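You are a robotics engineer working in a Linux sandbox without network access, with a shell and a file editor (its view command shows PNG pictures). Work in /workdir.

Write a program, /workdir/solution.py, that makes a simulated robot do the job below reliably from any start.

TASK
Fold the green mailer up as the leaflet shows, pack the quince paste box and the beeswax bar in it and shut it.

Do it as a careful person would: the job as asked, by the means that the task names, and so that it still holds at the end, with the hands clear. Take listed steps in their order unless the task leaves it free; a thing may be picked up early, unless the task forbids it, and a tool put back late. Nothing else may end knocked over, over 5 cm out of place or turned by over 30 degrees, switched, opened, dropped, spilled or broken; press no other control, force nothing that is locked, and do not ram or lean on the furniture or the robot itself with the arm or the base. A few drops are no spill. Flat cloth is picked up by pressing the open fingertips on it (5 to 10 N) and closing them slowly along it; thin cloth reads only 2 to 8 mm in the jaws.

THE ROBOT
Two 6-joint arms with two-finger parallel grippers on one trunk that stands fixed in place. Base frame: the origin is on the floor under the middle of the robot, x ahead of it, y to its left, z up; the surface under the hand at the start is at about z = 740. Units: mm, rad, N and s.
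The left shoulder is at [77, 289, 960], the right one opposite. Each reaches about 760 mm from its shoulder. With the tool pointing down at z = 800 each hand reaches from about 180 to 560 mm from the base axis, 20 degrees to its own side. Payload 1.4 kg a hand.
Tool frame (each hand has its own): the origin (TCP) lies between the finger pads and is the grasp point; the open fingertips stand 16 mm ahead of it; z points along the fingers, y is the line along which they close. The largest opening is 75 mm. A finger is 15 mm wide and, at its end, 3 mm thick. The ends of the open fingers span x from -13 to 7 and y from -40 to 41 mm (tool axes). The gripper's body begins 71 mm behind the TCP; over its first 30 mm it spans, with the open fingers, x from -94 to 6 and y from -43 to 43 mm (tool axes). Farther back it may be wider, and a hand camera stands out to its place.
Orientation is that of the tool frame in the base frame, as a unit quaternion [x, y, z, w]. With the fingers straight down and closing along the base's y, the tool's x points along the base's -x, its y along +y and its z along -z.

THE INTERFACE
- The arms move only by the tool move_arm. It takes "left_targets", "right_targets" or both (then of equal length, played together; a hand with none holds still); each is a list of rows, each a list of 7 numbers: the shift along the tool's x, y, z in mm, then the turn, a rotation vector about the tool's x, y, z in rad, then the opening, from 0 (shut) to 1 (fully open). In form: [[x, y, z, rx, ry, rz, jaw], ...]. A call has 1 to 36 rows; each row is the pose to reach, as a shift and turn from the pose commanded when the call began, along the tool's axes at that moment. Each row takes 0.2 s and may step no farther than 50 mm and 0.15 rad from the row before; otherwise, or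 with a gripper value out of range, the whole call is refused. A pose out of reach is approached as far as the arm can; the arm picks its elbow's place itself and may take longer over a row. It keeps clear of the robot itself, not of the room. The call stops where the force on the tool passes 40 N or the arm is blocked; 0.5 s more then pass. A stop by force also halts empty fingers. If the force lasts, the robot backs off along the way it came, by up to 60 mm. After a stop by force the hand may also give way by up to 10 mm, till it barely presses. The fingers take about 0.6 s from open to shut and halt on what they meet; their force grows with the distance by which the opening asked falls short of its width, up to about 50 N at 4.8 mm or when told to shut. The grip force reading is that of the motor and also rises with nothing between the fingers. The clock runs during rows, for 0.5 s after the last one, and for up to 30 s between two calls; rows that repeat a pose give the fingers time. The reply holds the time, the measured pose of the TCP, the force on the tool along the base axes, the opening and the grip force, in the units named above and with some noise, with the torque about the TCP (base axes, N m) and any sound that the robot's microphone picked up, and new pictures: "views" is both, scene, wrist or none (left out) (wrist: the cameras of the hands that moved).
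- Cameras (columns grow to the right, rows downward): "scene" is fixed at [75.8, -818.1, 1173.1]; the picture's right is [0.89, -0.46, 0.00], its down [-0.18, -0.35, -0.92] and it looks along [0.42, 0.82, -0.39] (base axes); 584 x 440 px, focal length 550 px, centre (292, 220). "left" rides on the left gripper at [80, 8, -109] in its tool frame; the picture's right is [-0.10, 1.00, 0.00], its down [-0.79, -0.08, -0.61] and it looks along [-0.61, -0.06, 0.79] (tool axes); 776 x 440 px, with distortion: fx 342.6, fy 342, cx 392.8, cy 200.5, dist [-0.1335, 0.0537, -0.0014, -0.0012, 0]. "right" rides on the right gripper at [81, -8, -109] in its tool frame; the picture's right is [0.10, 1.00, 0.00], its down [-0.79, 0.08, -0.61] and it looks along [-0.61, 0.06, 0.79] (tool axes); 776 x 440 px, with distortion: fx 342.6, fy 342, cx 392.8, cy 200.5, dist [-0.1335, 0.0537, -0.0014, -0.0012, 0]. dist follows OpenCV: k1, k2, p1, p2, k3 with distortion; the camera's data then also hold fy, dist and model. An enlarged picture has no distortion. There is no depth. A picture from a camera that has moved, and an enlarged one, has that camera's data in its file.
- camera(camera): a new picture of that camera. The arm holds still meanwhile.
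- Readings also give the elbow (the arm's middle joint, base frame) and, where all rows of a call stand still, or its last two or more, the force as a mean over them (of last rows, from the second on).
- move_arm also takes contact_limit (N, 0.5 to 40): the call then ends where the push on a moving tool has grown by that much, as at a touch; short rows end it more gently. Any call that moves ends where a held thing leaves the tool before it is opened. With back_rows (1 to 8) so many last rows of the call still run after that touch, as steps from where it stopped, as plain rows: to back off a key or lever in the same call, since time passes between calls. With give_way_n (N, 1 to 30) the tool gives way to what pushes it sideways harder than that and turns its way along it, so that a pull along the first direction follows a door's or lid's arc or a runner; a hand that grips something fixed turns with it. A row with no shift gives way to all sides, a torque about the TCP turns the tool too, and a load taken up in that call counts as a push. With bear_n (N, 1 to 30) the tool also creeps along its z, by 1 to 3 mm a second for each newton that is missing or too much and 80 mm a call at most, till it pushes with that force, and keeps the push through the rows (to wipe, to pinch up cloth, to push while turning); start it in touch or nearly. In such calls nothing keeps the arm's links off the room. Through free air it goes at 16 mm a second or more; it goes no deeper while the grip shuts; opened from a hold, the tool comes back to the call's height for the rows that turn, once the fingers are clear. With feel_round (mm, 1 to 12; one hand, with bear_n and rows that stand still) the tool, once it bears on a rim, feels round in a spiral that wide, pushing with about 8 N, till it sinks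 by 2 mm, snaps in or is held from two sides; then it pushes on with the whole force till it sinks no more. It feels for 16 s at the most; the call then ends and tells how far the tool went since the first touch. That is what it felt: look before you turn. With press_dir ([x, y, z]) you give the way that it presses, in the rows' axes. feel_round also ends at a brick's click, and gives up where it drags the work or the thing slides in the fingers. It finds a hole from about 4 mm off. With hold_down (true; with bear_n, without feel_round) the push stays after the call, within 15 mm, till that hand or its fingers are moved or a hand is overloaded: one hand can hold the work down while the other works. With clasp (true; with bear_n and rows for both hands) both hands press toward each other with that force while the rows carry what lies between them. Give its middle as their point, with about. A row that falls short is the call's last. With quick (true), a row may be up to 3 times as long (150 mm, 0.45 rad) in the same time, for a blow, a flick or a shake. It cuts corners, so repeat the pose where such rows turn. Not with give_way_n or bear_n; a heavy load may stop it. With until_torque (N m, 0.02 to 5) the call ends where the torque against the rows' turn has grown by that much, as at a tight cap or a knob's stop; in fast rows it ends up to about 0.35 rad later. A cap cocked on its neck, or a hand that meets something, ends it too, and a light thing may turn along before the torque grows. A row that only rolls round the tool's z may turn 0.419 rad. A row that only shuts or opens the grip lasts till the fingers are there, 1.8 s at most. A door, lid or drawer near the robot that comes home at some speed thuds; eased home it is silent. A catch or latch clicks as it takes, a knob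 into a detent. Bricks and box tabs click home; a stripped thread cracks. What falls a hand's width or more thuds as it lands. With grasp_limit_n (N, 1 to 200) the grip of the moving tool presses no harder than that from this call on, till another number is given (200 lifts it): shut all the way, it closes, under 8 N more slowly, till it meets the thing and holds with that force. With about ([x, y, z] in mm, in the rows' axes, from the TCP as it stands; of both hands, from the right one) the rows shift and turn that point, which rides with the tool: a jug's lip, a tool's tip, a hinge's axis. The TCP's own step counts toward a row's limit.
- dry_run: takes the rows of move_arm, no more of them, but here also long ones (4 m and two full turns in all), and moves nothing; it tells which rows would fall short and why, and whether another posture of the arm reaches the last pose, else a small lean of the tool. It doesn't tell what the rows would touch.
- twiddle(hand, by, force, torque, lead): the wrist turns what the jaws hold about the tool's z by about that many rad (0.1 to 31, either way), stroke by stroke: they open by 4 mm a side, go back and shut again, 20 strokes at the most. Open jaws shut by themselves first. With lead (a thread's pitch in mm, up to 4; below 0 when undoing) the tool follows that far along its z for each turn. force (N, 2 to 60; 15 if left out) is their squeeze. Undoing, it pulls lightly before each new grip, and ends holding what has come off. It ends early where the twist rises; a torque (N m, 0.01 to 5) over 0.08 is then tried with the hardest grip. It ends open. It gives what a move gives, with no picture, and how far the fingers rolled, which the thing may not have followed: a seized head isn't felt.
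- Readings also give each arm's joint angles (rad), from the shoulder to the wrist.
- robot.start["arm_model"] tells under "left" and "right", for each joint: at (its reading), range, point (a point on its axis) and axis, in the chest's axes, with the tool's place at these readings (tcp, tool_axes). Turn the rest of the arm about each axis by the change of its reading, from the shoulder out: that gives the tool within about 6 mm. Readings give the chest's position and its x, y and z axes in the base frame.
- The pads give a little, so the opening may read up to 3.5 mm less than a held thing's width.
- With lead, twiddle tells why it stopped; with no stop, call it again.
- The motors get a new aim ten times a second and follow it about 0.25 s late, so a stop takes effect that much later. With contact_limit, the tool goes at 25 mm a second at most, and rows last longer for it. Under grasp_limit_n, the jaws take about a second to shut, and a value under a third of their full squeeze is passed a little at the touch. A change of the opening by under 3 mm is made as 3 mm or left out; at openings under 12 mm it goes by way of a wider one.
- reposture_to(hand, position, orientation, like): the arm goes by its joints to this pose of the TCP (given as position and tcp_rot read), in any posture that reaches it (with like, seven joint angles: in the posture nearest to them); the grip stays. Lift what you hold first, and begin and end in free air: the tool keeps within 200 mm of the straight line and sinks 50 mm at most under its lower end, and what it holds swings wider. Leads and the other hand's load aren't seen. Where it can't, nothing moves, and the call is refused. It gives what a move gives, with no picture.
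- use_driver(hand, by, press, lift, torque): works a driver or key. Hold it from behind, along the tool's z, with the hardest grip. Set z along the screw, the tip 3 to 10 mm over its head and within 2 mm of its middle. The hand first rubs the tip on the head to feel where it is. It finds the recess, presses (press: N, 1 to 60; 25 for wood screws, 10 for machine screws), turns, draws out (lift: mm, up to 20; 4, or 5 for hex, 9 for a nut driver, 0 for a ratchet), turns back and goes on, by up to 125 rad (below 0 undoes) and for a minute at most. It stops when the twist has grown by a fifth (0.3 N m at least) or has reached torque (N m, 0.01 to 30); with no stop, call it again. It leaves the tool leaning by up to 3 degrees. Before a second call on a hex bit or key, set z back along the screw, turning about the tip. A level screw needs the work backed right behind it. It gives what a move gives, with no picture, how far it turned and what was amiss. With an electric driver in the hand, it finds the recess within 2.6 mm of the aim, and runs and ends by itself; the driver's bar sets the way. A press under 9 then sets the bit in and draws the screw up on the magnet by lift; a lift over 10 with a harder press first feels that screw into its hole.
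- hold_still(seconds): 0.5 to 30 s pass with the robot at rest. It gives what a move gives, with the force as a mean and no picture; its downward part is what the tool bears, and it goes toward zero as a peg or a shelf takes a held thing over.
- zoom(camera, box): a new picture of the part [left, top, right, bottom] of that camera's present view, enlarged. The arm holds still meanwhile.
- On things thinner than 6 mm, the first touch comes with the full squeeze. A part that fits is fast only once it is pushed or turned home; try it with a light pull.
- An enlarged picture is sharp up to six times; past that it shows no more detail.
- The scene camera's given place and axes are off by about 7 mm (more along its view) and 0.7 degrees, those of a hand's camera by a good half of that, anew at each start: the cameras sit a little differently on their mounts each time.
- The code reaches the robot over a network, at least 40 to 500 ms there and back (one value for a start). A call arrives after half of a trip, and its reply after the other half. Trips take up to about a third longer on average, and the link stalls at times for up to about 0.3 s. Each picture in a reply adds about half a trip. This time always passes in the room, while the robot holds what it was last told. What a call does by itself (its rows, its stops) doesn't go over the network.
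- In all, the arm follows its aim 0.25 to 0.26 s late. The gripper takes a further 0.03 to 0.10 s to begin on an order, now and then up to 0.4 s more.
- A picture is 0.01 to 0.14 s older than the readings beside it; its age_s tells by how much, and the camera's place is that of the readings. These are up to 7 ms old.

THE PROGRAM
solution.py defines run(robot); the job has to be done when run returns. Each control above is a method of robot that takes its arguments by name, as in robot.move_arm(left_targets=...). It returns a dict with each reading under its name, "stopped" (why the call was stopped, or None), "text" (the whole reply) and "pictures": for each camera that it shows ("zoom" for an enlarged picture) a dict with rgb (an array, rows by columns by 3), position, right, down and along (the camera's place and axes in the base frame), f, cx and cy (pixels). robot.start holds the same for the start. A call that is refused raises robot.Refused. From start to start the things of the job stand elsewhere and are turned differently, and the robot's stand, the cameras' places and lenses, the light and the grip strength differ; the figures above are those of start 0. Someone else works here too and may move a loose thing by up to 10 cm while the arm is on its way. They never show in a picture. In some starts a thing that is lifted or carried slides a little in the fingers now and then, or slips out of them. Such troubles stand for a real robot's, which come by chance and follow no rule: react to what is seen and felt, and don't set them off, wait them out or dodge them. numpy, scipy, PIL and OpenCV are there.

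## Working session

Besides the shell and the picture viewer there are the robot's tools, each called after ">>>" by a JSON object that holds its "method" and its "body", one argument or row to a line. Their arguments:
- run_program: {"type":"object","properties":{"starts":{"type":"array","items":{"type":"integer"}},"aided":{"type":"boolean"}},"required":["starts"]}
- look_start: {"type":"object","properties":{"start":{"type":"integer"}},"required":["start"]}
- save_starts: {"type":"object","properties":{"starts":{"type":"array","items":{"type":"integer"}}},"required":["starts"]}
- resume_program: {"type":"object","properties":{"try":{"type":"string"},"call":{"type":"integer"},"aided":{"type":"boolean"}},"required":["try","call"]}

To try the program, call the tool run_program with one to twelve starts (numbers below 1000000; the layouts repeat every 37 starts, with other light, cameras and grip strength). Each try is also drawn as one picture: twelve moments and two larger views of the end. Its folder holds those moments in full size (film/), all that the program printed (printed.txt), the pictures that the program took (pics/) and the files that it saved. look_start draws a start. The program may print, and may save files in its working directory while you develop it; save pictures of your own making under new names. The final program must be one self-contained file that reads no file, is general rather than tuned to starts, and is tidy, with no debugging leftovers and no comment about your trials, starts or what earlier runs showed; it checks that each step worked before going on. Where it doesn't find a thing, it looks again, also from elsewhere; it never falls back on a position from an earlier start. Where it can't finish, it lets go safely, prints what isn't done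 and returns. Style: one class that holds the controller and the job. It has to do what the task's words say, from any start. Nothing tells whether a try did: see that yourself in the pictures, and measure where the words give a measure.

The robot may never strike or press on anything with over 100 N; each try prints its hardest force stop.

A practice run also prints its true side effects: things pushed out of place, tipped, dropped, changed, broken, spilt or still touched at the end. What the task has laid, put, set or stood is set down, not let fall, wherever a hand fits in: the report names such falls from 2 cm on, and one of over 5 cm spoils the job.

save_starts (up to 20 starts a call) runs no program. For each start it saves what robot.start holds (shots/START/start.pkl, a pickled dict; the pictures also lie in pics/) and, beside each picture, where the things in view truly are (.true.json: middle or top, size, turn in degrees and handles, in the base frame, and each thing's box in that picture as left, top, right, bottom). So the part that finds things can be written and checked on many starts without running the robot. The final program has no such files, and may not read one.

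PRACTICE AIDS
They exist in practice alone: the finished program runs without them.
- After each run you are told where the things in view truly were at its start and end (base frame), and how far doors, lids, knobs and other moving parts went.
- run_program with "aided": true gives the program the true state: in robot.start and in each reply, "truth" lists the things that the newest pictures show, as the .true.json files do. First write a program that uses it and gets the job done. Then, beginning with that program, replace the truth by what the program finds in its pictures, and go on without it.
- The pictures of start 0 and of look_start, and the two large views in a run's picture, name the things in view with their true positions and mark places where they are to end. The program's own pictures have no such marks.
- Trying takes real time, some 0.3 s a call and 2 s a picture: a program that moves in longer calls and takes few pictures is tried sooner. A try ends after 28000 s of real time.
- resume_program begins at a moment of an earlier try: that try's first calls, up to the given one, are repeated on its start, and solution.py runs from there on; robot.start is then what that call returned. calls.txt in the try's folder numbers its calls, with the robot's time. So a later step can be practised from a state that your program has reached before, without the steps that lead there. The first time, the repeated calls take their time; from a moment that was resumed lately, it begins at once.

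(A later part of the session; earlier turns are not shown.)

```bash
cd /workdir; sed -n 820,1160p job.py
```

```text
                self.draw(hand, point, name, unit(((60, 300 * SIDE[hand], 0) - point) * (1, 1, 0)))
            else:
                self.travel({hand: tip_at(grip + Z * 50, tool, OPEN)}, 110)
                seen = spot_good([self.view(hand)], name)
            if not seen:
                point, yaw = self.find_good(name)
                continue
            shift, turn = seen[1] - point, wrap(2 * (seen[2] - yaw)) / 2
            clear, point, yaw = seen
            if clear < 0.6 - 0.04 * attempt or np.linalg.norm(shift) > 25 or abs(turn) > 15:
                continue
            self.trace(hand, [(grip + shift + Z * z, spin(Z, turn) @ tool, OPEN) for z in (32, 0)])
            self.move({hand: [(None, None, 0)]}, grasp_limit_n=20)
            self.shift(hand, Z * 16)
            if self.holds(hand, name):
                return hand, point, spin(Z, turn) @ ahead
            self.move({hand: [(self.aim[hand][0] - Z * 12,)] + [(None, None, OPEN)] * 3}, grasp_limit_n=200)
            self.withdraw(hand, 60)
        raise RuntimeError(f"the {name} cannot be gripped")

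    def set_down(self, hand, name):
        """Lower a good till it stands, open the fingers and lift them; tells whether the good was still in them."""
        held = self.holds(hand, name)
        if held:
            self.stay([hand], 12, bear_n=3)
        self.move({hand: [(self.pose(hand)[0], None, GOODS[name][1] + 14)]}, grasp_limit_n=200)
        self.move({hand: [(self.aim[hand][0] + Z * 25,), (self.aim[hand][0] + Z * 70 - X * 15,)]})
        self.sync(hand)
        return held

    def park(self, name, views):
        """Put a good out of the mailer's way, pointing away from the robot."""
        for attempt in range(4):
            hand, point, ahead = self.take(name, *self.find_good(name, views), (0, 10, 20, 30, 40, -10))
            taken = any(place[1] * SIDE[hand] > 0 for place, _ in self.parked.values())
            goal = np.array([self.home[0] + 70 - 110 * taken, 460 * SIDE[hand], TABLE])
            turn = spin(Z, -np.degrees(np.arctan2(ahead[1], ahead[0])))
            position, tool = self.aim[hand]
            self.move({hand: [(goal + turn @ (position - point) + Z * 2, turn @ tool)]}, step=30)
            if self.set_down(hand, name):
                self.parked[name] = goal, 0.0
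                return
            views = ()
        raise RuntimeError(f"the {name} keeps slipping")

    # ------------------------------------------------------------ placing the mailer

    def drag_way(self):
        """Places (middle, rotation) on the flat mailer's way home, which keep it from sweeping farther out."""
        def farthest(middle, yaw):
            return middle[0] + ((OUTLINE - (0, 55)) @ spin(Z, yaw)[0, :2]).max()

        start, goal = self.spot(0, 55), np.r_[self.home[:2], TABLE] + spin(Z, self.home[2]) @ (0, 55, 0)
        turn = wrap(self.home[2] - self.place[2])
        limit = max(farthest(start, self.place[2]), farthest(goal, self.home[2])) + 5
        part = min(1.25, 55 / max(abs(turn), 1))
        way = []
        for t in np.linspace(0, part, 1 + int(max(abs(turn) * part / 5, np.linalg.norm(goal - start) * part / 15, 2))):
            middle, yaw = start + (goal - start) * t, self.place[2] + turn * t
            way.append((middle - X * max(0, farthest(middle, yaw) - limit - 60 * max(0, t - 1)), spin(Z, yaw)))
        return way

    def drag(self):
        """Slide the flat mailer homeward with both hands pressing on it, far apart and within their reach."""
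        def inside(points):
            return np.array([cv2.pointPolygonTest(OUTLINE.astype("f"), (u, v), True) for u, v, _ in points])

        way = self.drag_way()
        grid = np.array([(u, v, CARD) for u in range(-210, 211, 15) for v in range(-100, 281, 15)
                         if not (70 < abs(u) < 112 and abs(v) < 60 or abs(u) > 80 and 45 < abs(v) < 77)], float)
        tracks = np.array([middle + (grid - (0, 55, 0)) @ rotation.T for middle, rotation in way])
        slid = grid + 0.3 * (tracks[-1] - tracks[0]) @ way[len(way) // 2][1]
        tracks = tracks[:, (inside(grid) > 20) & (inside(slid) > 12)]
        too_near = np.maximum(0, np.clip(way[0][0][0] - 50, 325, 365) - tracks[..., 0].min(0))
        cost = [np.maximum(0, np.hypot(tracks[..., 0] - 60, tracks[..., 1] - 300 * SIDE[hand]).max(0) - 500) + 2 * too_near
                for hand in HANDS]
        gap = (tracks[:, :, None, 1] - tracks[:, None, :, 1]).min(0)
        total = cost[0][:, None] + cost[1] + np.maximum(0, 170 - gap) - 0.1 * np.minimum(gap, 260)
        paths = {hand: tracks[:, i] + Z * 4 for hand, i in zip(HANDS, np.unravel_index(total.argmin(), total.shape))}
        tool = tilted(X, 10)
        self.travel({hand: tip_at(path[0] + Z * 30, tool) for hand, path in paths.items()}, 70)
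        self.move({hand: [tip_at(path[0], tool)] for hand, path in paths.items()})
        self.stay(HANDS, 5, bear_n=8)
        for hand, path in paths.items():
            path[:, 2] = self.tip(hand, aimed=True)[2]
            paths[hand] = [*path[1:], path[-1] + unit(path[-1] - path[-2]) * (32, 20, 0)]
        self.move({hand: [tip_at(point, tool) for point in path] for hand, path in paths.items()}, bear_n=8)
        self.unload(*HANDS)

    def lay_out(self):
        """Bring the flat mailer home, with its lid to one side."""
        for attempt in range(8):
            self.spread_out(318 + 25 * (attempt % 2), np.clip(self.spot(0, 60)[1], -60, 60), 135, 195, 0, -11)
            views = [self.view(hand) for hand in HANDS]
            self.put(search_blank(views))
            if self.recognise(views):
                if self.at_home():
                    return
                self.drag()
        raise RuntimeError("the flat mailer cannot be slid into reach")

    def prepare(self):
        views, sure = self.calibrate()
        self.home = np.array([np.clip(self.spot(0, 60)[0], 365, 420), 0, 180 * (abs(self.place[2]) > 90)])
        for name in GOODS:
            self.park(name, views)
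        self.lay_out()
        if not sure:
            self.calibrate()

    def lid_hand_first(self):
        """The hand on the lid's side of the mailer, and the other one."""
        return HANDS if self.V[1] > 0 else HANDS[::-1]

    def pinch_front(self, hand, height=120.0):
        """Take the front wall between the fingers, from the side if the tuck flap hangs over it; tells whether it is there."""
        def grip(z, tilt):
            return self.spot(-SIDE[hand] * (23 + (z - 41) * tan(tilt)), -61, z), tilted(self.U * SIDE[hand], tilt), 50

        before, tilt = self.centre, 55 if self.angles["tuck"] > 30 else 10
        self.travel({hand: tip_at(*grip(90, max(tilt, 30)))}, height)
        self.look(HANDS[::SIDE[hand]])
        if np.linalg.norm(self.centre - before) < 20:
            self.trace(hand, [grip(z, tilt) for z in (72, 41)])
            self.move({hand: [(None, None, 0)]})
        return 1 < self.opening(hand) < 6

    def swing_home(self):
        """Carry the mailer home by its front wall, just clear of the table."""
        hand, other = self.lid_hand_first()
        over_lid = 280 if abs(self.V[1]) > 0.4 else 120
        self.rest(other, height=over_lid - 20)
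        if self.pinch_front(hand, over_lid):
            by, turn = np.r_[self.home[:2], TABLE] - self.centre, wrap(self.home[2] - self.place[2])
            held, tool = self.tip(hand) - self.centre, self.pose(hand)[1]
            self.trace(hand, [(self.centre + by * t * t - X * 15 * sin(180 * t) + spin(Z, turn * t) @ held + Z * 3 * (t < 1),
                               spin(Z, turn * t) @ tool, 0) for t in (0.05, 0.3, 0.55, 0.8, 0.98, 1)], step=25)
            self.put(self.home)
        self.release(hand, 50, 60)

    def bring_home(self):
        for attempt in range(5):
            if self.at_home():
                return
            self.swing_home()
            self.survey()
        raise RuntimeError("the mailer cannot be turned to face the robot")

    def face_robot(self):
        self.home = np.array([np.clip(self.centre[0] + 15, 410, 425), 0, -90])
        self.bring_home()

    def side_pose(self, s):
        """A pose from which a hand sees its side of the mailer."""
        return tip_at(self.spot(205 * s, -50, 100), leaning(-s * self.U, 32, 0))

    def side_look(self, s, *doubted):
        hand = HANDS[s > 0]
        self.move({hand: [self.side_pose(s)] * 3})
        self.sync(hand)
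        return self.look([hand], *doubted)

    def steady(self, s, force):
        """Have the hand of the other side press down on the base; gives the free hand and that holder."""
        worker, holder = HANDS[::-s]
        for attempt in range(3):
            tool = leaning(s * self.U, 8, 19)
            self.travel({holder: tip_at(self.spot(-52 * s, -18, 90), tool), worker: self.side_pose(s)}, 110)
            if self.look([worker, holder]) and self.at_home(1.8):
                self.land(holder, self.spot(-52 * s, -14, CARD), leaning(s * self.U, 8, 19), height=40)
                self.lean_on(holder, force)
                return worker, holder
            self.survey()
            self.bring_home()
        raise RuntimeError("the mailer does not stay in reach")

    # ------------------------------------------------------------ front and back walls

    def pry(self, hand, edge, toward, preload, path, height=60.0):
        """Push a fingertip against the edge of a flat flap and lift the flap by friction, along (ahead, up) points."""
        self.land(hand, edge - toward * 11, leaning(toward, 10, 0), 60, toward, height=height)
        start = self.tip(hand, toward, aimed=True)
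        push = [tip_at(start + toward * (11 + preload) * t, leaning(toward, 10 + preload / 3.6 * t, 0), 60, toward)
                for t in np.linspace(0.1, 1, 10) ** 1.5]
        self.move({hand: push}, step=7, bear_n=3)
        start = self.aim[hand][0]
        self.move({hand: [(start + toward * ahead + Z * (up + 5),) for ahead, up in path]}, step=5)
        self.move({hand: [(self.pose(hand)[0] - toward * (25 + path[-1][0]),)]}, step=20)
        self.sync(hand)

    def scoop(self, hand, by):
        """Slide a fingertip along the table, under an edge that stands a little off it, and raise it."""
        self.shift(hand, by, step=3, bear_n=2)
        self.shift(hand, Z * 11)

    def push_front(self, u, hand, holder):
        """Get under the front wall and push it far over, as card springs back."""
        self.land(hand, self.spot(u, -137), leaning(self.V, 32, 0), 38, self.V, height=30)
        floor = self.local(self.tip(hand, self.V))[2]
        self.scoop(hand, self.V * 42)
        path = []
        for a, jaw in zip((14, 30, 48, 68, 90, 110, 126, 138, 146, 149), [38] * 9 + [0]):
            r, lean = np.interp(a, (14, 42, 72), (60, 56, 47)), np.interp(a, (14, 42, 90, 146), (36, 45, 30, 40))
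            point = self.spot(u, -59 - r * cos(a) - 2 * sin(a), floor + r * sin(a) - 4 * min(0, cos(a)))
            path.append((point, leaning(self.V, lean, a / 20), jaw))
        self.trace(hand, path, holder, self.V, step=12)

    def fold_front(self):
        """Fold the front wall over, and leave one hand on it."""
        holder, hand = self.lid_hand_first()
        u, ears = -28 * np.sign(self.U[0]), [("front ear", s) for s in (1, -1)]
        for attempt in range(5):
            self.travel({holder: tip_at(self.spot(u, 27, 70), leaning(-self.V, 20, 12)),
                         hand: tip_at(self.spot(u, -150, 80), leaning(self.V, 10, 0), 60, self.V)}, 90)
            if not (self.look([hand, holder], "front") and self.at_home(1.8)):
                self.lay_out()
                continue
            self.land(holder, self.spot(u, 27, CARD), leaning(-self.V, 20, 12), height=40)
            self.lean_on(holder, 28)
            if self.angles["front"] < 10:
                self.pry(hand, self.spot(u, -124), self.V, 66 + 3 * attempt, [(0, 0), (0, 24), (3, 30)])
                self.angles["front"] = 6
                self.look([hand], "front")
            self.push_front(u, hand, holder)
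            self.withdraw(holder, 70)
            self.angles.update(dict.fromkeys(ears, -35), front=149)
            if self.look([holder], "front", *ears) and self.angles["front"] > 130:
                self.shift(hand, -Z * np.clip(0.8 * (150 - self.angles["front"]), 0, 10))
                return
            self.withdraw(hand, 100)
            self.angles = {}
        raise RuntimeError("the front wall does not come up")

    def get_under_back(self, u, hand, holder):
        """Lift the lid by its far edge, slide down its outside and get under the back wall; tells whether it lifted."""
        self.pry(hand, self.spot(u, 297), -self.V, 42, [(0, 0), (0, 45), (12, 90), (42, 133)], height=90)
        self.angles["lid"] = 10
        if not self.look([hand], "lid", "tuck") or self.height_of("tuck", u, 297) < 10:
            return False
        tool = leaning(-self.V, 48, 5)
        self.move({hand: [tip_at(self.spot(u, v, z), tool) for v, z in ((335, 90), (325, 14))]})
        self.sync(hand)
        self.trace(hand, [(self.spot(u, v, z), tool, 0) for v, z in (
            (318, 9), (275, 9), (262, 60), (215, 118), (172, 128), (152, 70), (141, 25), (136, 7))], holder)
        self.stay([hand], 3, bear_n=2.5)
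        self.scoop(hand, -self.V * 27)
        return True

    def fold_back(self):
        """Fold the back wall over while the other hand holds the front wall down, then let both spring up."""
        hand, holder = self.lid_hand_first()
        u, most = self.local(self.tip(holder))[0], 154
        for attempt in range(5):
            if self.angles.get("back", 0) < 30 and not self.get_under_back(u, hand, holder):
                continue
            arc = [(self.spot(u, 59 + 52 * cos(a) + 4.5 * sin(a), 1.5 + 52 * sin(a) - 3 * cos(a)),
                    leaning(-self.V, np.interp(a, (60, 146), (48, 38)), 5), 0)
                   for a in (20, 40, 62, 85, 105, 122, 135, 146, most, most)]
            self.trace(hand, arc, holder)
            self.wait(14)
            away = [tip_at(self.spot(u, v, z), arc[0][1]) for v, z in ((130, 45), (200, 70), (200, 70))]
            self.move({hand: [tip_at(*point) for point in arc[6:1:-1]] + away}, step=17)
            self.sync(hand)
            self.angles.update({("back ear", s): -20 for s in (1, -1)}, back=88, lid=-4, tuck=0)
            if self.look([hand, holder], "back") and self.angles["back"] > 84 - attempt:
                break
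            most += 3 * (self.angles["back"] > 70)
        else:
            raise RuntimeError("the back wall does not stay up")
        self.withdraw(holder, 110)
        self.angles.update({("front ear", s): -22 for s in (1, -1)}, front=90)
        if self.look([holder, hand], "front") and self.angles["front"] < 70:
            raise RuntimeError("the front wall does not stay up")

    # ------------------------------------------------------------ ears

    def fold_ear(self, s, end, hand, holder):
        """Sweep an ear of the back (end 1) or front (end -1) wall round, nearly flat against that wall."""
        inward, path = -s * self.U, []
        for a in (-58, -20, 20, 60, 95, 125, 145, 152 + 4 * end):
            if end < 0:
                swing = np.interp(a, (-20, 70, 150), (-55, 0, 5))
                tool = leaning(inward, np.interp(a, (0, 90), (25, 33)), np.interp(a, (20, 90, 150), (0, 12, 5)))
            else:
                swing = np.interp(a, (-20, 60, 135), (0, -40, -68))
                tool = leaning(inward, np.interp(a, (30, 100), (50, 44)), 0)
            r = np.interp(a, (-55, 0), (48, 36))
            path.append((self.spot(s * (95 + r * cos(a)), end * (61 - r * sin(a)), 22), spin(Z, s * swing) @ tool, 0))
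        around = [tip_at(self.spot(190 * s, v, z), path[0][1]) for v, z in ((0, 55), (108 * end, 40))]
        self.move({hand: around + [tip_at(*path[0])]})
        self.trace(hand, path[1:], holder, limit=22)
        self.wait(2)
        out = tip_at(self.spot(175 * s, 10 * end, 45), path[2][1])
        self.move({hand: [tip_at(*point) for point in path[-3:2:-1]] + [out]}, step=25)
        self.angles[EARS[end], s] = 88

    def fold_ears(self):
        for s in (1, -1):
            hand, holder = self.steady(s, 24)
            for attempt in range(3):
                for end, ear in EARS.items():
                    if self.angles[ear, s] < 55:
                        self.fold_ear(s, end, hand, holder)
                self.side_look(s, *((ear, s) for ear in EARS.values()))
                if all(self.angles[ear, s] >= 55 for ear in EARS.values()):
                    break
            else:
                raise RuntimeError("an ear does not stay in")
            if s > 0:
                self.withdraw(holder, 85)

    def stand_up(self, s, end, hand, holder):
        """Pinch an ear and swing its wall upright, till the ear stands on the base."""
        tool, grip = leaning(-s * self.U, 5, 20), self.spot(96 * s, 38 * end, 42)
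        self.travel({hand: tip_at(grip + Z * 45, tool, 40)}, 90)
        self.trace(hand, [(grip + Z * z, tool, 40) for z in (35, 0)], holder)
        self.move({hand: [(None, None, 0)]}, grasp_limit_n=15)
        start = self.tip(hand, aimed=True)
        if self.opening(hand) > 1:
            self.move({hand: [tip_at(start - self.V * end * 20 * t, spin(self.U, 16 * end * t) @ tool)
                              for t in (0.2, 0.4, 0.6, 0.8, 1, 1, 1, 1)]}, bear_n=7)
        self.release(hand, 40, 55)

    def square_walls(self, s, hand, holder, least):
        """Stand up the walls that lean out to under this angle: their ears would be in the side wall's way."""
        for limit in (least, 85, 83):
            walls = [(end, wall) for end, wall in ((-1, "front"), (1, "back")) if self.angles[wall] < limit]
            for end, wall in walls:
                self.stand_up(s, end, hand, holder)
                self.angles[wall] = 88
            if walls:
                self.side_look(s)

    # ------------------------------------------------------------ side walls

    def raise_side(self, s, hand, holder):
        """Lift a side flap and lay the fingers across its top; tells whether they rest on it."""
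        inward = -s * self.U
        if self.height_of(("inner", s), 232 * s, 0) < 7:
            self.pry(hand, self.spot(232 * s, -14), inward, 40, [(0, 0), (2, 30), (12, 55), (26, 75)])
            self.angles["outer", s] = 8
```

```bash
cd /workdir; sed -n 1160,1480p job.py; cat dev/watch.py
```

```text
            self.angles["outer", s] = 8
            self.look([hand], ("outer", s), ("inner", s))
        self.land(hand, self.spot(246 * s, -14), leaning(inward, 45, 0), force=2.5, height=70)
        self.scoop(hand, inward * 36)
        path = [(self.spot(s * (98 + 105 * cos(a)), -14, 1 + 105 * sin(a)), leaning(inward, 45, a / 6), 0)
                for a in (15, 35, 55, 75)]
        path += [(self.spot(s * u, -12, z), leaning(inward, lean, 18), 0)
                 for u, z, lean in ((102, 100, 56), (90, 93, 66), (85, 84, 72), (85, 76, 72))]
        self.trace(hand, path, holder, limit=20)
        self.stay([hand], 4, bear_n=5)
        return self.local(self.tip(hand))[2] > 67

    def leave_ridge(self, s, hand):
        self.stay([hand], 8, bear_n=3)
        away = tip_at(self.spot(180 * s, -10, 135), leaning(-s * self.U, 42, 12))
        self.move({hand: [(self.pose(hand)[0] + Z * 60,), away]})
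        self.sync(hand)

    def crease_rim(self, s, hand, holder):
        """Press on the side wall's top while the other hand bends the inner wall down: the narrow rim takes the bend."""
        self.lean_on(hand, 22, -Z)
        self.follow(holder)
        path = [(self.spot(s * (92 - 48 * cos(a) - 2 * sin(a)), -8, 69 - 48 * sin(a) + 2 * cos(a)),
                 leaning(s * self.U, 30, 24), 0) for a in (-10, 20, 40, 55)]
        self.unload(holder, rise=85)
        self.move({holder: [tip_at(self.spot(u * s, -8, 112), path[0][1]) for u in (-10, 42)]})
        self.trace(holder, path, limit=15)
        self.wait(3)
        tool = leaning(s * self.U, 8, 19)
        self.move({holder: [tip_at(*path[2]), tip_at(self.spot(-10 * s, -12, 45), tool),
                            tip_at(self.spot(-54 * s, -14, 8), tool)]})
        self.stay([holder], 5, bear_n=4)
        self.lean_on(holder, 18)
        self.leave_ridge(s, hand)
        self.angles.update({("outer", s): 52, ("rim", s): 55, ("inner", s): 25})
        self.side_look(s, ("outer", s), ("inner", s))

    def roll_side(self, s, hand, holder):
        """Gather the side wall between the open fingers, pinch it shut and press its tabs down into their slots."""
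        inward = -s * self.U
        path = [(self.spot(s * u, -10, z), leaning(inward, lean, tilt), jaw) for u, z, lean, tilt, jaw in (
            (170, 80, 42, 12, 62), (133, 78, 42, 12, 62), (105, 85, 42, 12, 62), (76, 83, 42, 12, 62), (59, 76, 42, 12, 62),
            (53, 66, 42, 12, 62), (58, 47, 28, 15, 50), (67, 30, 14, 18, 38), (76, 22, 3, 18, 28))]
        self.move({hand: [tip_at(path[0][0] + Z * z, *path[0][1:], -inward) for z in (45, 0)]})
        self.trace(hand, path[1:], holder, -inward, limit=16, step=15)
        tool = leaning(inward, -7, 18)
        self.move({hand: [tip_at(self.spot(93 * s, -10, 20), tool, 22)]
                   + [tip_at(self.spot(97 * s, -10, z), tool) for z in (20, 21, 22, 22, 22)]})
        self.stay([hand], 6, grasp_limit_n=6)
        self.shift(hand, -Z * 6.5, step=3)
        self.move({hand: [(self.pose(hand)[0], None, jaw) for jaw in (13, 16, 20, 30, 40)]}, grasp_limit_n=200)
        self.withdraw(hand, 70)
        self.move({hand: [tip_at(self.spot(u * s, -10, z), leaning(inward, 66, 18)) for u, z in ((100, 100), (85, 78))]})
        for force in (5, 12, 20):
            self.stay([hand], 5, bear_n=force, hold_down=True)
        self.leave_ridge(s, hand)

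    def lock_side(self, s, hand, holder):
        """Roll the inner wall over till the tabs click and the side wall stays up."""
        clicks = self.clicks
        for attempt in range(5):
            self.roll_side(s, hand, holder)
            if self.clicks > clicks:
                self.angles.update({("outer", s): 90, ("rim", s): 93, ("inner", s): 86})
            self.side_look(s, ("outer", s))
            if self.clicks > clicks and self.angles["outer", s] > 75:
                self.angles["outer", s] = 90
                self.withdraw(holder, 85)
                return
        raise RuntimeError("the tabs of a side wall do not lock")

    def fold_side(self, s, hand, holder):
        for attempt in range(4):
            if self.raise_side(s, hand, holder):
                self.crease_rim(s, hand, holder)
                self.lock_side(s, hand, holder)
                return
            self.leave_ridge(s, hand)
            self.side_look(s, ("outer", s), ("inner", s))
        raise RuntimeError("a side wall does not come up")

    def fold_sides(self):
        self.square_walls(-1, *HANDS, 90)
        self.fold_side(-1, *HANDS)
        self.fold_side(1, *self.steady(1, 26))
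        self.angles.update(front=90, back=90)
        self.loose = ("lid",)

    # ------------------------------------------------------------ packing

    def contains(self, name, views):
        """Whether these views show a good's colour inside the mailer."""
        for view in views:
            for pixels in patches(view, name)[0]:
                u, v, _ = self.local(np.insert(cast(view, pixels, CARD + GOODS[name][2]), 2, 0, axis=1)).T
                if ((np.abs(u) < 88) & (np.abs(v) < 57)).sum() > 200:
                    return True
        return False

    def seat(self, hand, name, view):
        """How a held good sits: how far its middle is ahead of the fingertips and under them, and how it is pitched."""
        tip, level = self.tip(hand), self.pose(hand)[1] @ spin(Y, PACKING_TILT)
        return fit_good(view, name, patches(view, name)[1], lambda x: (tip + level @ (-x[0], 0, x[1]), level @ spin(Y, x[2])),
                        [np.array([6, 0, pitch]) for pitch in (-20, 0, 20)], (8, 5, 10))[0]

    def carry_in(self, hand, name, u, leeway):
        """Carry a good over the side wall and down to the base, or back to the table if it has slid in the fingers."""
        def held_at(u, v, z):
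            return self.spot(u, v, z), leaning(self.U, 0, PACKING_TILT), 0

        beside = -220 * SIDE[hand]
        self.move({hand: [tip_at(*held_at(beside, -10, 24))]}, step=30)
        for station in (beside, u):
            if self.holds(hand, name):
                self.trace(hand, [held_at(station, -8, 122)], limit=10, step=25)
            if not self.holds(hand, name):
                return
            views = {h: self.view(h) for h in HANDS}
            self.recognise(list(views.values()))
            ahead, under, pitch = self.seat(hand, name, views[hand])
            low = under + 0.7 * abs(pitch) + 26
            if under > 9 * leeway or abs(pitch) > 10 * leeway:
                self.move({hand: [tip_at(*held_at(beside, -10, z)) for z in (122, low)]}, step=25)
                return
        for z in (115, 85, 55, low):
            if self.holds(hand, name):
                self.trace(hand, [held_at(u, 3 - ahead, z)], limit=10, step=25)

    def pack(self, name, u):
        """Set a good down in the mailer, at this distance from its middle."""
        point, yaw = self.parked[name]
        for attempt in range(7):
            hand, *_ = self.take(name, point, yaw, (PACKING_TILT,))
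            self.carry_in(hand, name, u, 1 + attempt / 4)
            self.set_down(hand, name)
            self.travel({hand: tip_at(self.spot(u, -35, 105), leaning(self.U, 0, 12), OPEN)}, 100)
            views = [self.view(hand)] + self.survey()
            if self.contains(name, views):
                return
            point, yaw = self.find_good(name, views)
            if (np.abs(self.local(point)[:2]) < (80, 50)).all():
                return
        raise RuntimeError(f"the {name} does not get into the mailer")

    def pack_goods(self):
        self.survey()
        for name, u in zip(GOODS, (-30, 30)):
            self.bring_home()
            self.pack(name, u)

    # ------------------------------------------------------------ the lid

    def on_lid(self, lid, u, along, inside):
        """A point by the lid's angle, its distance along the lid from the hinge, and its distance off the inner face."""
        return self.spot(u, 59 - along * sin(lid) - inside * cos(lid), 66.5 + along * cos(lid) - inside * sin(lid))

    def on_tuck(self, lid, tuck, u, reach):
        """A point on the tuck flap's outside."""
        return self.on_lid(lid, u, 114.5 + reach * cos(tuck) + 2.2 * sin(tuck), reach * sin(tuck) - 2.2 * cos(tuck))

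    def wing_tool(self, s, lid):
        """A tool that comes in over a wing from the side, its pads parallel to the lid."""
        up = Z * cos(lid) - self.V * sin(lid)
        return frame(-s * self.U * cos(38) - up * sin(38), up)

    def bend_tuck(self):
        """Sweep the tuck flap round with the left hand, while the right one holds the lid."""
        self.anchor["right"] = self.tip("right")
        _, v, z = self.local(self.anchor["right"])
        lid, path = np.degrees(np.arctan2(59 - v, z - 66.5)), []
        for tuck in (-35, 0, 14, 26, 38, 55, 78, 95, 108, 108):
            tool = leaning(self.U, 22, np.interp(tuck, (48, 133), (12, 40)))
            path.append((self.on_tuck(lid, tuck, -15, 47) + tool[:, 0] * 7 * np.clip((tuck - 78) / 20, -1, 1), tool, 0))
        self.travel({"left": tip_at(*path[0])}, 270)
        self.trace("left", path[1:], "right", limit=32)
        self.move({"left": [tip_at(*path[5])] + [tip_at(path[3][0] + Z * 30 - self.U * u, path[3][1]) for u in (0, 150)]})

    def crease_tuck(self):
        """Pinch the lid through its flat wing, tip it forward to have the tuck flap bent, and stand it up again."""
        def grip(lid, jaw=0.0, back=0.0):
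            tool = self.wing_tool(1, lid)
            return self.on_lid(lid, 58, 78, 0) - tool[:, 2] * back, tool, jaw

        for attempt in range(4):
            self.angles["tuck"] = 0
            self.survey("lid", "tuck")
            self.bring_home()
            if self.angles["tuck"] > 38:
                return
            self.travel({"right": tip_at(*grip(self.angles["lid"], 60, 125))}, 200)
            self.trace("right", [grip(self.angles["lid"], 60, back) for back in (50, 0)])
            self.move({"right": [(None, None, 0)]})
            if self.opening("right") > 1:
                self.trace("right", [grip(10), grip(22)], limit=10)
                self.stay(["right"], 5, bear_n=6)
                self.angles["lid"] = 22
                self.side_look(-1)
                self.bend_tuck()
                self.trace("right", [grip(8), grip(-8)], limit=10)
                self.angles["lid"] = 0
            self.release("right", 50, 125)
        raise RuntimeError("the tuck flap does not take a crease")

    def fold_wing(self, s, hand, holder, tipped):
        """Sweep a wing round and pinch it against the lid for a moment; tells whether both were between the fingers.

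        The push tips the lid forward, so the finger's way is laid out for a lid that gives as far as `tipped`."""
        lid = self.angles["lid"]
        tool = self.wing_tool(s, lid)
        path = [(self.on_lid(lid + part * (tipped - lid), s * (87 + 38 * cos(a) + 2 * sin(a)),
                             np.interp(a, (70, 125), (47 - tipped / 4, 56)), 38 * sin(a) - 4 * cos(a)), tool, jaw)
                for a, part, jaw in ((-35, 0, 0), (5, 0.5, 12), (27, 1, 36), (48, 1, 50), (70, 0.75, 60),
                                     (95, 0.25, 64), (125, 0, 50), (145, 0, 38))]
        self.travel({hand: tip_at(self.on_lid(lid, 190 * s, 60, -36), tool)}, 160)
        self.trace(hand, path, holder, self.V, limit=20)
        self.follow(holder)
        self.move({hand: [tip_at(self.on_lid(lid, 56 * s, 56, 1.5), tool)] * 4})
        self.wait(0.8)
        pinched = self.opening(hand) > 4.2
        self.move({hand: [(self.pose(hand)[0], None, 20)] * 3})
        self.sync(hand)
        self.trace(hand, [(self.on_lid(lid, u * s, 62, inside), tool, jaw)
                          for u, inside, jaw in ((62, 24, 34), (85, 36, 46), (150, 36, 46))], holder, self.V, limit=10)
        self.sync(hand)
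        return pinched

    def fold_wings(self):
        for s in (-1, 1):
            hand, holder = HANDS[::-s]
            for tipped in (19, 30, 8, 38, 22):
                pinched = self.pinch_front(holder)
                if pinched:
                    self.lean_on(holder, 14, -Z)
                    self.side_look(s)
                    pinched = self.fold_wing(s, hand, holder, tipped)
                if pinched:
                    self.angles["wing", s] = 95
                self.release(holder, 50, 60)
                self.survey()
                self.bring_home()
                if pinched:
                    break
            else:
                raise RuntimeError("a wing of the lid does not fold")

    def astride(self, tilt):
        """A tool whose fingers stand before and behind the lid's front edge."""
        return spin(self.U, tilt) @ tilted(self.U, 25)

    def tuck_in(self, farther):
        """With the right hand on a side wall, curl the tuck flap back, lead it down behind the front wall and press."""
        self.move({"right": [tip_at(self.spot(u, -5, z), leaning(-self.U, 66, 18)) for u, z in ((170, 105), (105, 90), (93, 76))]})
        self.stay(["right"], 4, bear_n=5)
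        self.lean_on("right", 18, -Z)
        self.side_look(-1, "lid", "tuck")
        lid, tuck = self.angles["lid"], self.angles["tuck"]
        steps = [(lid, tuck - 22, 14 - lid / 5, 75)]
        steps += [step for step in ((8, 55, 10, 75), (26, 60, 5, 75), (40, 70, 3, 75)) if step[0] >= min(lid, 40)]
        steps += [(44, 88, 3, 68), (45, 102, 6, 60)] + [(45, 110 + farther, 9, 54)] * 2
        path = [(self.on_tuck(lid, tuck, 10, 40), self.astride(tilt), jaw) for lid, tuck, tilt, jaw in steps]
        self.travel({"left": tip_at(path[0][0] + Z * 15, *path[0][1:], self.V)}, self.height_of("tuck", 0, 297) + 40)
        self.trace("left", path[:-4], "right", self.V, limit=22)
        self.trace("left", path[-4:], "right", self.V, limit=32)
        for v, z, tilt, facing, limit in ((farther - 47, 95, 13, 1, 14), (farther - 50, 82, 15, 1, 16),
                                          (-52, 72, 16, 1, 16), (-8, 87, 8, -1, 5), (-28, 89, 0, -1, 8)):
            self.trace("left", [(self.spot(10, v, z), self.astride(tilt), 54)], "right", facing * self.V, limit, 12)
        self.stay(["right"], 8, bear_n=3)
        position = self.pose("right")[0]
        self.move({"right": [(position + Z * 12,), (position + Z * 50 + self.U * 90,)]})
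        self.sync("right")
        self.stay(["left"], 10, bear_n=8)

    def shut(self):
        """Shut the lid, hold it till its crease has set, and see that it stays."""
        for attempt in range(5):
            if self.angles["lid"] < 68:
                self.tuck_in(3 * attempt)
            else:
                self.land("left", self.spot(0, -32, self.height_of("lid", 0, 215) + 5), tilted(self.U, 15), height=130)
            self.stay(["left"], 10, bear_n=16)
            self.wait(12 + 4 * attempt)
            self.unload("left")
            self.wait(6)
            self.angles.update(lid=90, tuck=88)
            self.survey("lid", "tuck")
            if self.angles["lid"] > 82:
                return
        raise RuntimeError("the lid does not stay shut")

    # ------------------------------------------------------------ the job

    def let_go(self):
        """Open the fingers of both hands a little and take the hands clear."""
        for hand in HANDS:
            self.sync(hand)
            self.move({hand: [(None, None, min(OPEN, self.opening(hand) + 15))] * 2}, grasp_limit_n=200)
            self.withdraw(hand, 90)
        self.rest(*HANDS, height=200)

    def steps(self):
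        return [("clear a place for the mailer", self.prepare), ("fold the front wall", self.fold_front),
                ("fold the back wall", self.fold_back), ("turn the mailer", self.face_robot),
                ("fold the ears", self.fold_ears), ("fold the side walls", self.fold_sides),
                ("pack the goods", self.pack_goods), ("crease the tuck flap", self.crease_tuck),
                ("fold the wings", self.fold_wings), ("shut the lid", self.shut)]

    def work(self, steps):
        for number, (_, step) in enumerate(steps):
            try:
                step()
            except (RuntimeError, self.robot.Refused) as trouble:
                self.let_go()
                print(f"Stopped, as {trouble}. Not done: {', '.join(what for what, _ in steps[number:])}.")
                return
        self.rest(*HANDS)
        print("The mailer is folded, packed and shut.")


def run(robot):
    packer = Packer(robot)
    packer.work(packer.steps())
import sys,os,time,pickle,traceback,numpy as np
sys.path.insert(0,'/workdir')
import job
from job import *
np.set_printoptions(precision=1,suppress=True,linewidth=170)
I=lambda x: np.round(x).astype(int).tolist()
N={'front wall':'front','back wall':'back','lid':'lid','tuck flap':'tuck'}
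for w,sg in (('left',-1),('right',1)):
    for a,b in (('front ear','front ear'),('back ear','back ear'),('lid wing','wing'),('outer wall','outer'),('wall top','rim'),('inner wall','inner')): N[w+' '+a]=(b,sg)
def nm(n): return n if isinstance(n,str) else 'LR'[n[1]>0]+{'front ear':'fe','back ear':'be','wing':'w','outer':'o','rim':'r','inner':'i'}[n[0]]
KEEP='flaws mount aim jaw pressing anchor clicks place home centre axes U V angles loose parked gauge'.split()
class Watch(Packer):
    gauge=(0,np.zeros(3)); count=0; scene=None; rescue=False; last={}; quiet=False
    def __init__(s,robot,resume=None):
        sys.stdout=open('log.txt','w',buffering=1); s.truth={}; s.calls=0
        class R:
            Refused=robot.Refused
            def __getattr__(_,k):
                f=getattr(robot,k)
                if not callable(f): return f
                def g(**kw):
                    s.calls+=1
                    try: r=f(**kw)
                    except robot.Refused as e: print('  !! REFUSED',str(e)[:200]); raise
                    s.absorb(r)
                    if k=='move_arm':
                        ex=[l[:150] for l in r['text'].split('\n') if l and not l.startswith(('left_','right_','time','chest','left joints allow','right joints allow','stops so far')) and 'changed by as much' not in l]
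                        if ex: print('  !!',s.calls,r['time'],ex)
                    return r
                return g
        r=R(); st=robot.start; s.absorb(st)
        if resume:
            d=pickle.load(open(f'/workdir/runs/{resume[0]}/at{resume[1]}.pkl','rb')); s.calls=resume[1]
            r.start={**r.hold_still(seconds=0.5)}
        super().__init__(r)
        if resume: s.__dict__.update(d)
        s.scene=s.scene or st.get('pictures',{}).get('scene')
    def absorb(s,r):
        for t in r.get('truth',[]) or []: s.truth[t['name'].replace('green mailer ','')]=t
    def mark(s,tag):
        print(f'==== {tag} call {s.calls} t {s.state["time"]} {time.strftime("%H:%M:%S")}')
        pickle.dump({**{k:getattr(s,k) for k in KEEP},'scene':s.scene and {k:v for k,v in s.scene.items() if k!='rgb'}},open(f'at{s.calls}.pkl','wb'))
    def mine(s,t): return np.r_[(spin(Z,s.gauge[0])@np.array(t['centre'])+s.gauge[1])[:2],t['yaw']+s.gauge[0]]
    def true_angles(s): return {N[k]:t['now'] for k,t in s.truth.items() if k in N}
    def fit_arms(s,shots):
        r=super().fit_arms(shots); print('calib',np.round(r,2).tolist(),s.mount,s.flaws,s.place)
        if s.truth:
            t=s.truth['green mailer']; d=wrap(s.place[2]-t['yaw']); s.gauge=(d,s.centre-spin(Z,d)@np.array(t['centre'])); print('gauge',s.gauge)
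        return r
    def snap(s,h):
        v=super().snap(h); v['raw']={k:x for k,x in v.items() if k not in('green','excess','wood')}; return v
    def changes(s):
        a=s.true_angles(); d={nm(k):round(v) for k,v in a.items() if abs(v-s.last.get(k,0))>=1.5}; s.last={**s.last,**{k:v for k,v in a.items() if nm(k) in d}}
        return ' '.join(f'{k}={v}' for k,v in d.items())
    def recognise(s,views,*doubted):
        before=s.place,dict(s.angles); fits=[]; f0=job.fit_mailer
        job.fit_mailer=lambda *a: fits.append(f0(*a)) or fits[-1]
        ok=super().recognise(views,*doubted); job.fit_mailer=f0; s.count+=1
        d=dict(views=[v['raw'] for v in views],flaws=s.flaws,mount=s.mount,before=before,doubted=doubted,after=(s.place,dict(s.angles)),tag=sys._getframe(2).f_code.co_name)
        line=f"  look{s.count:02d} {'+'.join(v['hand'][0] for v in views)} {[round(float(f[0]),2) for f in fits]} {I(s.place)}"
        if s.truth:
            T,A=s.mine(s.truth['green mailer']),s.true_angles(); d.update(truth=T,angles=A); e=s.place-T; e[2]=wrap(e[2])
            line+=f' err {I(e)} '+' '.join(f"{nm(k)}={s.angles.get(k,0):.0f}({A.get(k,0):.0f})" for k in fits[0][2])+' | '+s.changes()
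            if np.linalg.norm(e[:2])>10 or abs(e[2])>4 or not ok: line+='  ** BAD'
        else: line+=' '+' '.join(f"{nm(k)}={s.angles.get(k,0):.0f}" for k in fits[0][2])
        print(line); pickle.dump(d,open('look%02d.pkl'%s.count,'wb'))
        return ok
    def zoom(s,tag='',size=520,P=None):
        if s.centre is None or not s.truth: return
        c=s.scene; P=s.spot(0,20,70) if P is None else P
        d=np.array(P)-c['position']; z=d@c['along']; u=c['cx']+c['f']*(d@c['right'])/z; v=c['cy']+c['f']*(d@c['down'])/z
        w=min(c['f']*size/z/2,291); h=w*440/584; u=np.clip(u,w,584-w); v=np.clip(v,h,440-h)
        s.robot.zoom(camera='scene',box=[int(u-w),int(v-h),int(u+w),int(v+h)])
        t=s.truth['green mailer']; e=s.place-s.mine(t); e[2]=wrap(e[2])
        print(f"  #{s.calls} {tag} off {I(e)} tilt {t['tilt']}",s.changes())
    def show(s,tag,h,facing=None):
        if s.centre is None: return
        a=s.local(s.tip(h,facing,True)); m=s.local(s.tip(h,facing))
        print(' ',tag,h[0],I(m),'lag',I(a-m),'F',I(np.array(s.state[h+'_contact_force'])@s.axes),'open',s.opening(h))
    def trace(s,hand,path,holder=None,facing=None,*a,**k):
        for p in path:
            super().trace(hand,[p],holder,facing,*a,**k)
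            drift=(s.tip(holder)-s.anchor[holder])*(1,1,0) if holder else 0
            m=s.local(s.tip(hand,facing)); F=lambda h:I(np.array(s.state[h+'_contact_force'])@s.axes)
            print('    at',I(m),'err',I(m-s.local(p[0]+drift)),'lag',I(s.local(s.tip(hand,facing,True))-m),'F',F(hand),*(('holder',I(s.local(s.tip(holder))),F(holder)) if holder else ()))
        if s.ZOOM_TRACE & {sys._getframe(1).f_code.co_name}: s.zoom('traced')
    ZOOM_TRACE={'push_front','fold_back','roll_side','fold_wing','tuck_in'}
    def move(s,ways,*a,**k):
        r=super().move(ways,*a,**k); who=sys._getframe(1).f_code.co_name
        if who in('stay','shift'): who=sys._getframe(2).f_code.co_name
        for h,w in ways.items():
            if 'bear_n' in k and who not in('lean_on','<genexpr>') and who!='land' or len(w[-1])>2 and w[-1][2]==0 and 0.9<s.opening(h)<60 and who not in('travel','trace'): s.show(who,h)
        return r
    def lean_on(s,h,*a):
        super().lean_on(h,*a); s.show('lean',h)
    def take(s,name,*a):
        r=super().take(name,*a); print('  took',name,r[0],r[1],'truth',s.mine(s.truth[name]) if name in s.truth else '',s.opening(r[0])); return r
    def seat(s,h,name,v):
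        r=super().seat(h,name,v); t=s.truth.get(name); print('  seat',r,*((s.local(np.r_[s.mine(t)[:2],t['centre'][2]])-s.local(s.tip(h)),t['tilt']) if t else ())); return r
    def travel(s,goals,height):
        c=s.calls; super().travel(goals,height)
        off={h:(round(np.linalg.norm(s.aim[h][0]-g[0])),round(np.degrees(Rotation.from_matrix(s.aim[h][1].T@g[1]).magnitude()))) for h,g in goals.items()}
        if s.calls>c+1 or any(a>15 or b>6 for a,b in off.values()): print('  !! travel',sys._getframe(1).f_code.co_name,s.calls-c,off)
    def contains(s,name,views):
        r=super().contains(name,views); t=s.truth.get(name)
        print('  contains',r,*((s.local(np.r_[s.mine(t)[:2],t['centre'][2]]),t['tilt'],t['yaw']) if t else ())); return r
def _wrap(name,zoom):
    def f(s,*a,**k):
        s.mark(name+' '+' '.join(str(x) for x in a if isinstance(x,(int,str))))
        r=getattr(Packer,name)(s,*a,**k)
        if zoom: s.zoom(name)
        return r
    setattr(Watch,name,f)
for n in 'prepare park lay_out drag fold_front fold_back face_robot swing_home fold_ears steady fold_ear stand_up fold_sides fold_side crease_rim roll_side pack_goods pack fold_wings crease_tuck bend_tuck shut draw carry_in'.split(): _wrap(n,False)
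for n in 'raise_side fold_wing tuck_in'.split(): _wrap(n,True)
def go(robot,resume=None,first=None,last=None):
    j=Watch(robot,resume); steps=j.steps(); names=[getattr(f,'__name__') for _,f in Packer.steps(Packer.__new__(Packer))]
    j.work(steps[names.index(first) if first else 0:names.index(last)+1 if last else None]); j.zoom('end')
    return j
```

```bash
cd /workdir; grep -n -B3 -A1 -E "seat" runs/073_start1/log.txt | head -50; cat dev/t_r3.py; cat dev/lk.py; ls runs/073_start1 | head -80
```

```text
276-  carry_in l [-221, -9, 20] lag [1, -1, 4] F [-1, -2, 0] open 47.7
277-    at [-218, -10, 120] err [2, -2, -2] lag [0, 1, 6] F [0, 0, -2]
278-  look31 l+r [0.88] [412, 3, -90] err [2, -1, 1] lid=-2(-2) | 
279:  seat [  4.2 -17.9 -32.8] [-0.3  7.4  1.7] 1
280-  carry_in l [-220, -11, 29] lag [0, 1, 2] F [-1, -2, 2] open 47.7
--
289-  carry_in l [-220, -11, 24] lag [0, 1, 0] F [-1, 0, -4] open 47.7
290-    at [-220, -8, 122] err [0, 0, 0] lag [0, 1, 0] F [0, 0, -3]
291-  look33 l+r [0.88] [413, 2, -90] err [2, -2, 1] lid=-3(-2) | 
292:  seat [  0.6 -17.6 -28.3] [0.  5.3 1.5] 1
293-  carry_in l [-221, -10, 32] lag [1, 0, -3] F [1, -1, 1] open 47.7
--
302-  carry_in l [-222, -9, 21] lag [2, -1, 3] F [0, 0, -2] open 47.7
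303-    at [-218, -9, 121] err [2, -1, -1] lag [0, 0, 4] F [-1, -1, -3]
304-  look35 l+r [0.88] [412, 2, -90] err [1, -2, 1] lid=-2(-2) | 
305:  seat [  1.  -17.9 -25.6] [-0.5  4.1  3.3] 0
306-  carry_in l [-220, -10, 25] lag [0, 0, 1] F [0, 1, 1] open 47.7
--
315-  carry_in l [-220, -11, 22] lag [0, 1, 2] F [-1, 1, -3] open 47.7
316-    at [-220, -8, 120] err [0, 0, -2] lag [0, 1, 5] F [1, 2, -2]
317-  look37 l+r [0.87] [413, 2, -91] err [2, -2, 1] lid=-3(-2) | 
318:  seat [  2.6 -16.9 -25.1] [-0.4  5.7  2.5] 1
319-  carry_in l [-220, -12, 24] lag [0, 2, 2] F [0, 0, 2] open 47.7
--
328-  carry_in l [-220, -11, 22] lag [0, 1, 2] F [0, 2, -4] open 47.7
329-    at [-220, -7, 123] err [0, 1, 1] lag [0, 1, 2] F [0, 0, -3]
330-  look39 l+r [0.85] [414, 3, -91] err [3, -1, 1] lid=-2(-2) | 
331:  seat [  1.  -17.9 -26.8] [0.9 4.3 2.5] 1
332-  carry_in l [-221, -11, 25] lag [1, 1, 2] F [0, 0, 0] open 47.7
--
341-  carry_in l [-221, -11, 22] lag [1, 1, 2] F [1, 2, -3] open 47.7
342-    at [-219, -8, 121] err [1, 0, -1] lag [0, 1, 3] F [-1, 0, -3]
343-  look41 l+r [0.88] [413, 3, -90] err [2, -1, 1] lid=-3(-2) | 
344:  seat [  3.1 -17.9 -25.8] [0.1 6.7 3.4] 1
345-  carry_in l [-221, -12, 26] lag [1, 2, 0] F [0, 0, 1] open 47.7
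--
354-  carry_in l [-220, -10, 24] lag [0, 0, 0] F [-1, -3, -1] open 47.7
355-    at [-219, -11, 118] err [1, -3, -4] lag [-2, 2, 5] F [0, 2, -3]
356-  look43 l+r [0.87] [413, 2, -90] err [2, -2, 1] lid=-2(-2) | 
357:  seat [  3.8 -14.7 -24.8] [-0.6  5.4  2.4] 1
358-    at [-30, -5, 124] err [0, 3, 2] lag [-2, 0, 3] F [-2, -4, -2]
359-  look44 l+r [0.73] [413, 3, -91] err [3, -1, 1] lid=0(-2) | 
360:  seat [ 6.7 -1.2  0.3] [-1.4  4.9  3.9] 0
361-    at [-32, -4, 115] err [-2, 0, 0] lag [0, 0, 3] F [4, 2, -1]
--
374-  carry_in r [219, -10, 22] lag [1, 0, 2] F [1, -2, 0] open 41.9
375-    at [221, -10, 121] err [1, -2, -1] lag [0, 2, 4] F [0, -1, -2]
376-  look46 l+r [0.82] [412, 2, -90] err [1, -1, 1] lid=-3(-2) | 
377:  seat [ 7.5 -2.9  1.2] [-1.3  2.9  1.3] 1
378-    at [28, -6, 123] err [-2, 2, 1] lag [2, 0, 3] F [4, -3, -2]
from replay import *
from t_g2 import tile,sheet
Q,B=GOODS
tiles=[]
for run,start,pl,fs in (('070_start0',0,(424.7,3.4,-90.7),((481,Q),(484,Q),(502,B),(505,B))),('070_start5',5,(428.3,4.9,-89.4),((455,Q),(459,Q),(479,B),(481,B)))):
    r=Rep(run,start); j=r.j; j.put(pl)
    for f,n in fs:
        v=r.views([f],GOODS[n][1]+1)[0]; h=v['hand']; t,s=arm_error(h,*v['tool'],j.flaws[h]); R=t@v['tool'][1]; tip=v['tool'][0]+s+R@(0,0,16)
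        lev=R@spin(Y,27)
        def place(x): return tip+lev@(-x[0],0,x[1]), lev@spin(Y,x[2])
        x,o,c=fit_good(v,n,patches(v,n)[1],place,[np.array([6,0,p]) for p in(-30,0,30)],(8,5,12))
        print(run,f,x,round(c,2),lev[:,2],(place(x)[0]+(CORNERS*GOODS[n][:3])@place(x)[1].T)[:,2].min()-TABLE); tiles.append(tile(v,n,*place(x),str(f),260))
r=Rep('070_start1',1)
for f in (34,36,39,53):
    v=r.views([f],75)[0]; g=spot_good([v],B); print(g); tiles.append(tile(v,B,g[1]+Z*9,spin(Z,g[2]),str(f),260))
sheet(tiles,260,6)
"""lk.py run n [n ...]: overlays of the tracker's result (yellow) and the truth (magenta) on the looks"""
import sys,pickle,numpy as np,cv2
sys.path.insert(0,'/workdir')
from job import *
from PIL import Image
def load(run,n):
    d=pickle.load(open(f'/workdir/runs/{run}/look{int(n):02d}.pkl','rb'))
    j=Packer.__new__(Packer); j.flaws,j.mount=d['flaws'],d['mount']
    d['v']=[j.true_view(j.masked(dict(sight(v),**{k:v[k] for k in('hand','tool','grippers')}))) for v in d['views']]
    return d
def draw(im,v,place,ang,col):
    P=folded(place,ang); px=project(v,carried(P,PANEL,BORDER+Z*1.5))
    for p in px[np.isfinite(px[:,0])]:
        if abs(p).max()<3000: cv2.circle(im,(int(p[0]),int(p[1])),1,col,-1)
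if __name__=='__main__':
    out=[]
    for n in sys.argv[2:]:
        d=load(sys.argv[1],n)
        for v in d['v']:
            im=np.ascontiguousarray(v['rgb']).copy()
            if 'truth' in d: draw(im,v,d['truth'],d['angles'],(255,0,255))
            draw(im,v,*d['after'],(255,255,0)); cv2.putText(im,f"{n} {v['hand']}",(5,20),0,0.7,(255,255,255),2); out.append(im)
    if len(out)%2: out.append(out[0]*0)
    W=np.vstack([np.hstack(out[i:i+2]) for i in range(0,len(out),2)]); Image.fromarray(W).save('/workdir/pics/m.png')
at0.pkl
at103.pkl
at138.pkl
at16.pkl
at175.pkl
at194.pkl
at203.pkl
at213.pkl
at226.pkl
at235.pkl
at245.pkl
at257.pkl
at26.pkl
at264.pkl
at273.pkl
at295.pkl
at314.pkl
at338.pkl
at347.pkl
at369.pkl
at38.pkl
at388.pkl
at412.pkl
at416.pkl
at42.pkl
at438.pkl
at444.pkl
at464.pkl
at484.pkl
at504.pkl
at51.pkl
at524.pkl
at544.pkl
at564.pkl
at584.pkl
at590.pkl
at60.pkl
at610.pkl
at623.pkl
at642.pkl
at653.pkl
at688.pkl
at69.pkl
at712.pkl
at78.pkl
calls.txt
film
film.png
log.txt
look01.pkl
look02.pkl
look03.pkl
look04.pkl
look05.pkl
look06.pkl
look07.pkl
look08.pkl
look09.pkl
look10.pkl
look11.pkl
look12.pkl
look13.pkl
look14.pkl
look15.pkl
look16.pkl
look17.pkl
look18.pkl
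look19.pkl
look20.pkl
look21.pkl
look22.pkl
look23.pkl
look24.pkl
look25.pkl
look26.pkl
look27.pkl
look28.pkl
look29.pkl
look30.pkl
look31.pkl
```

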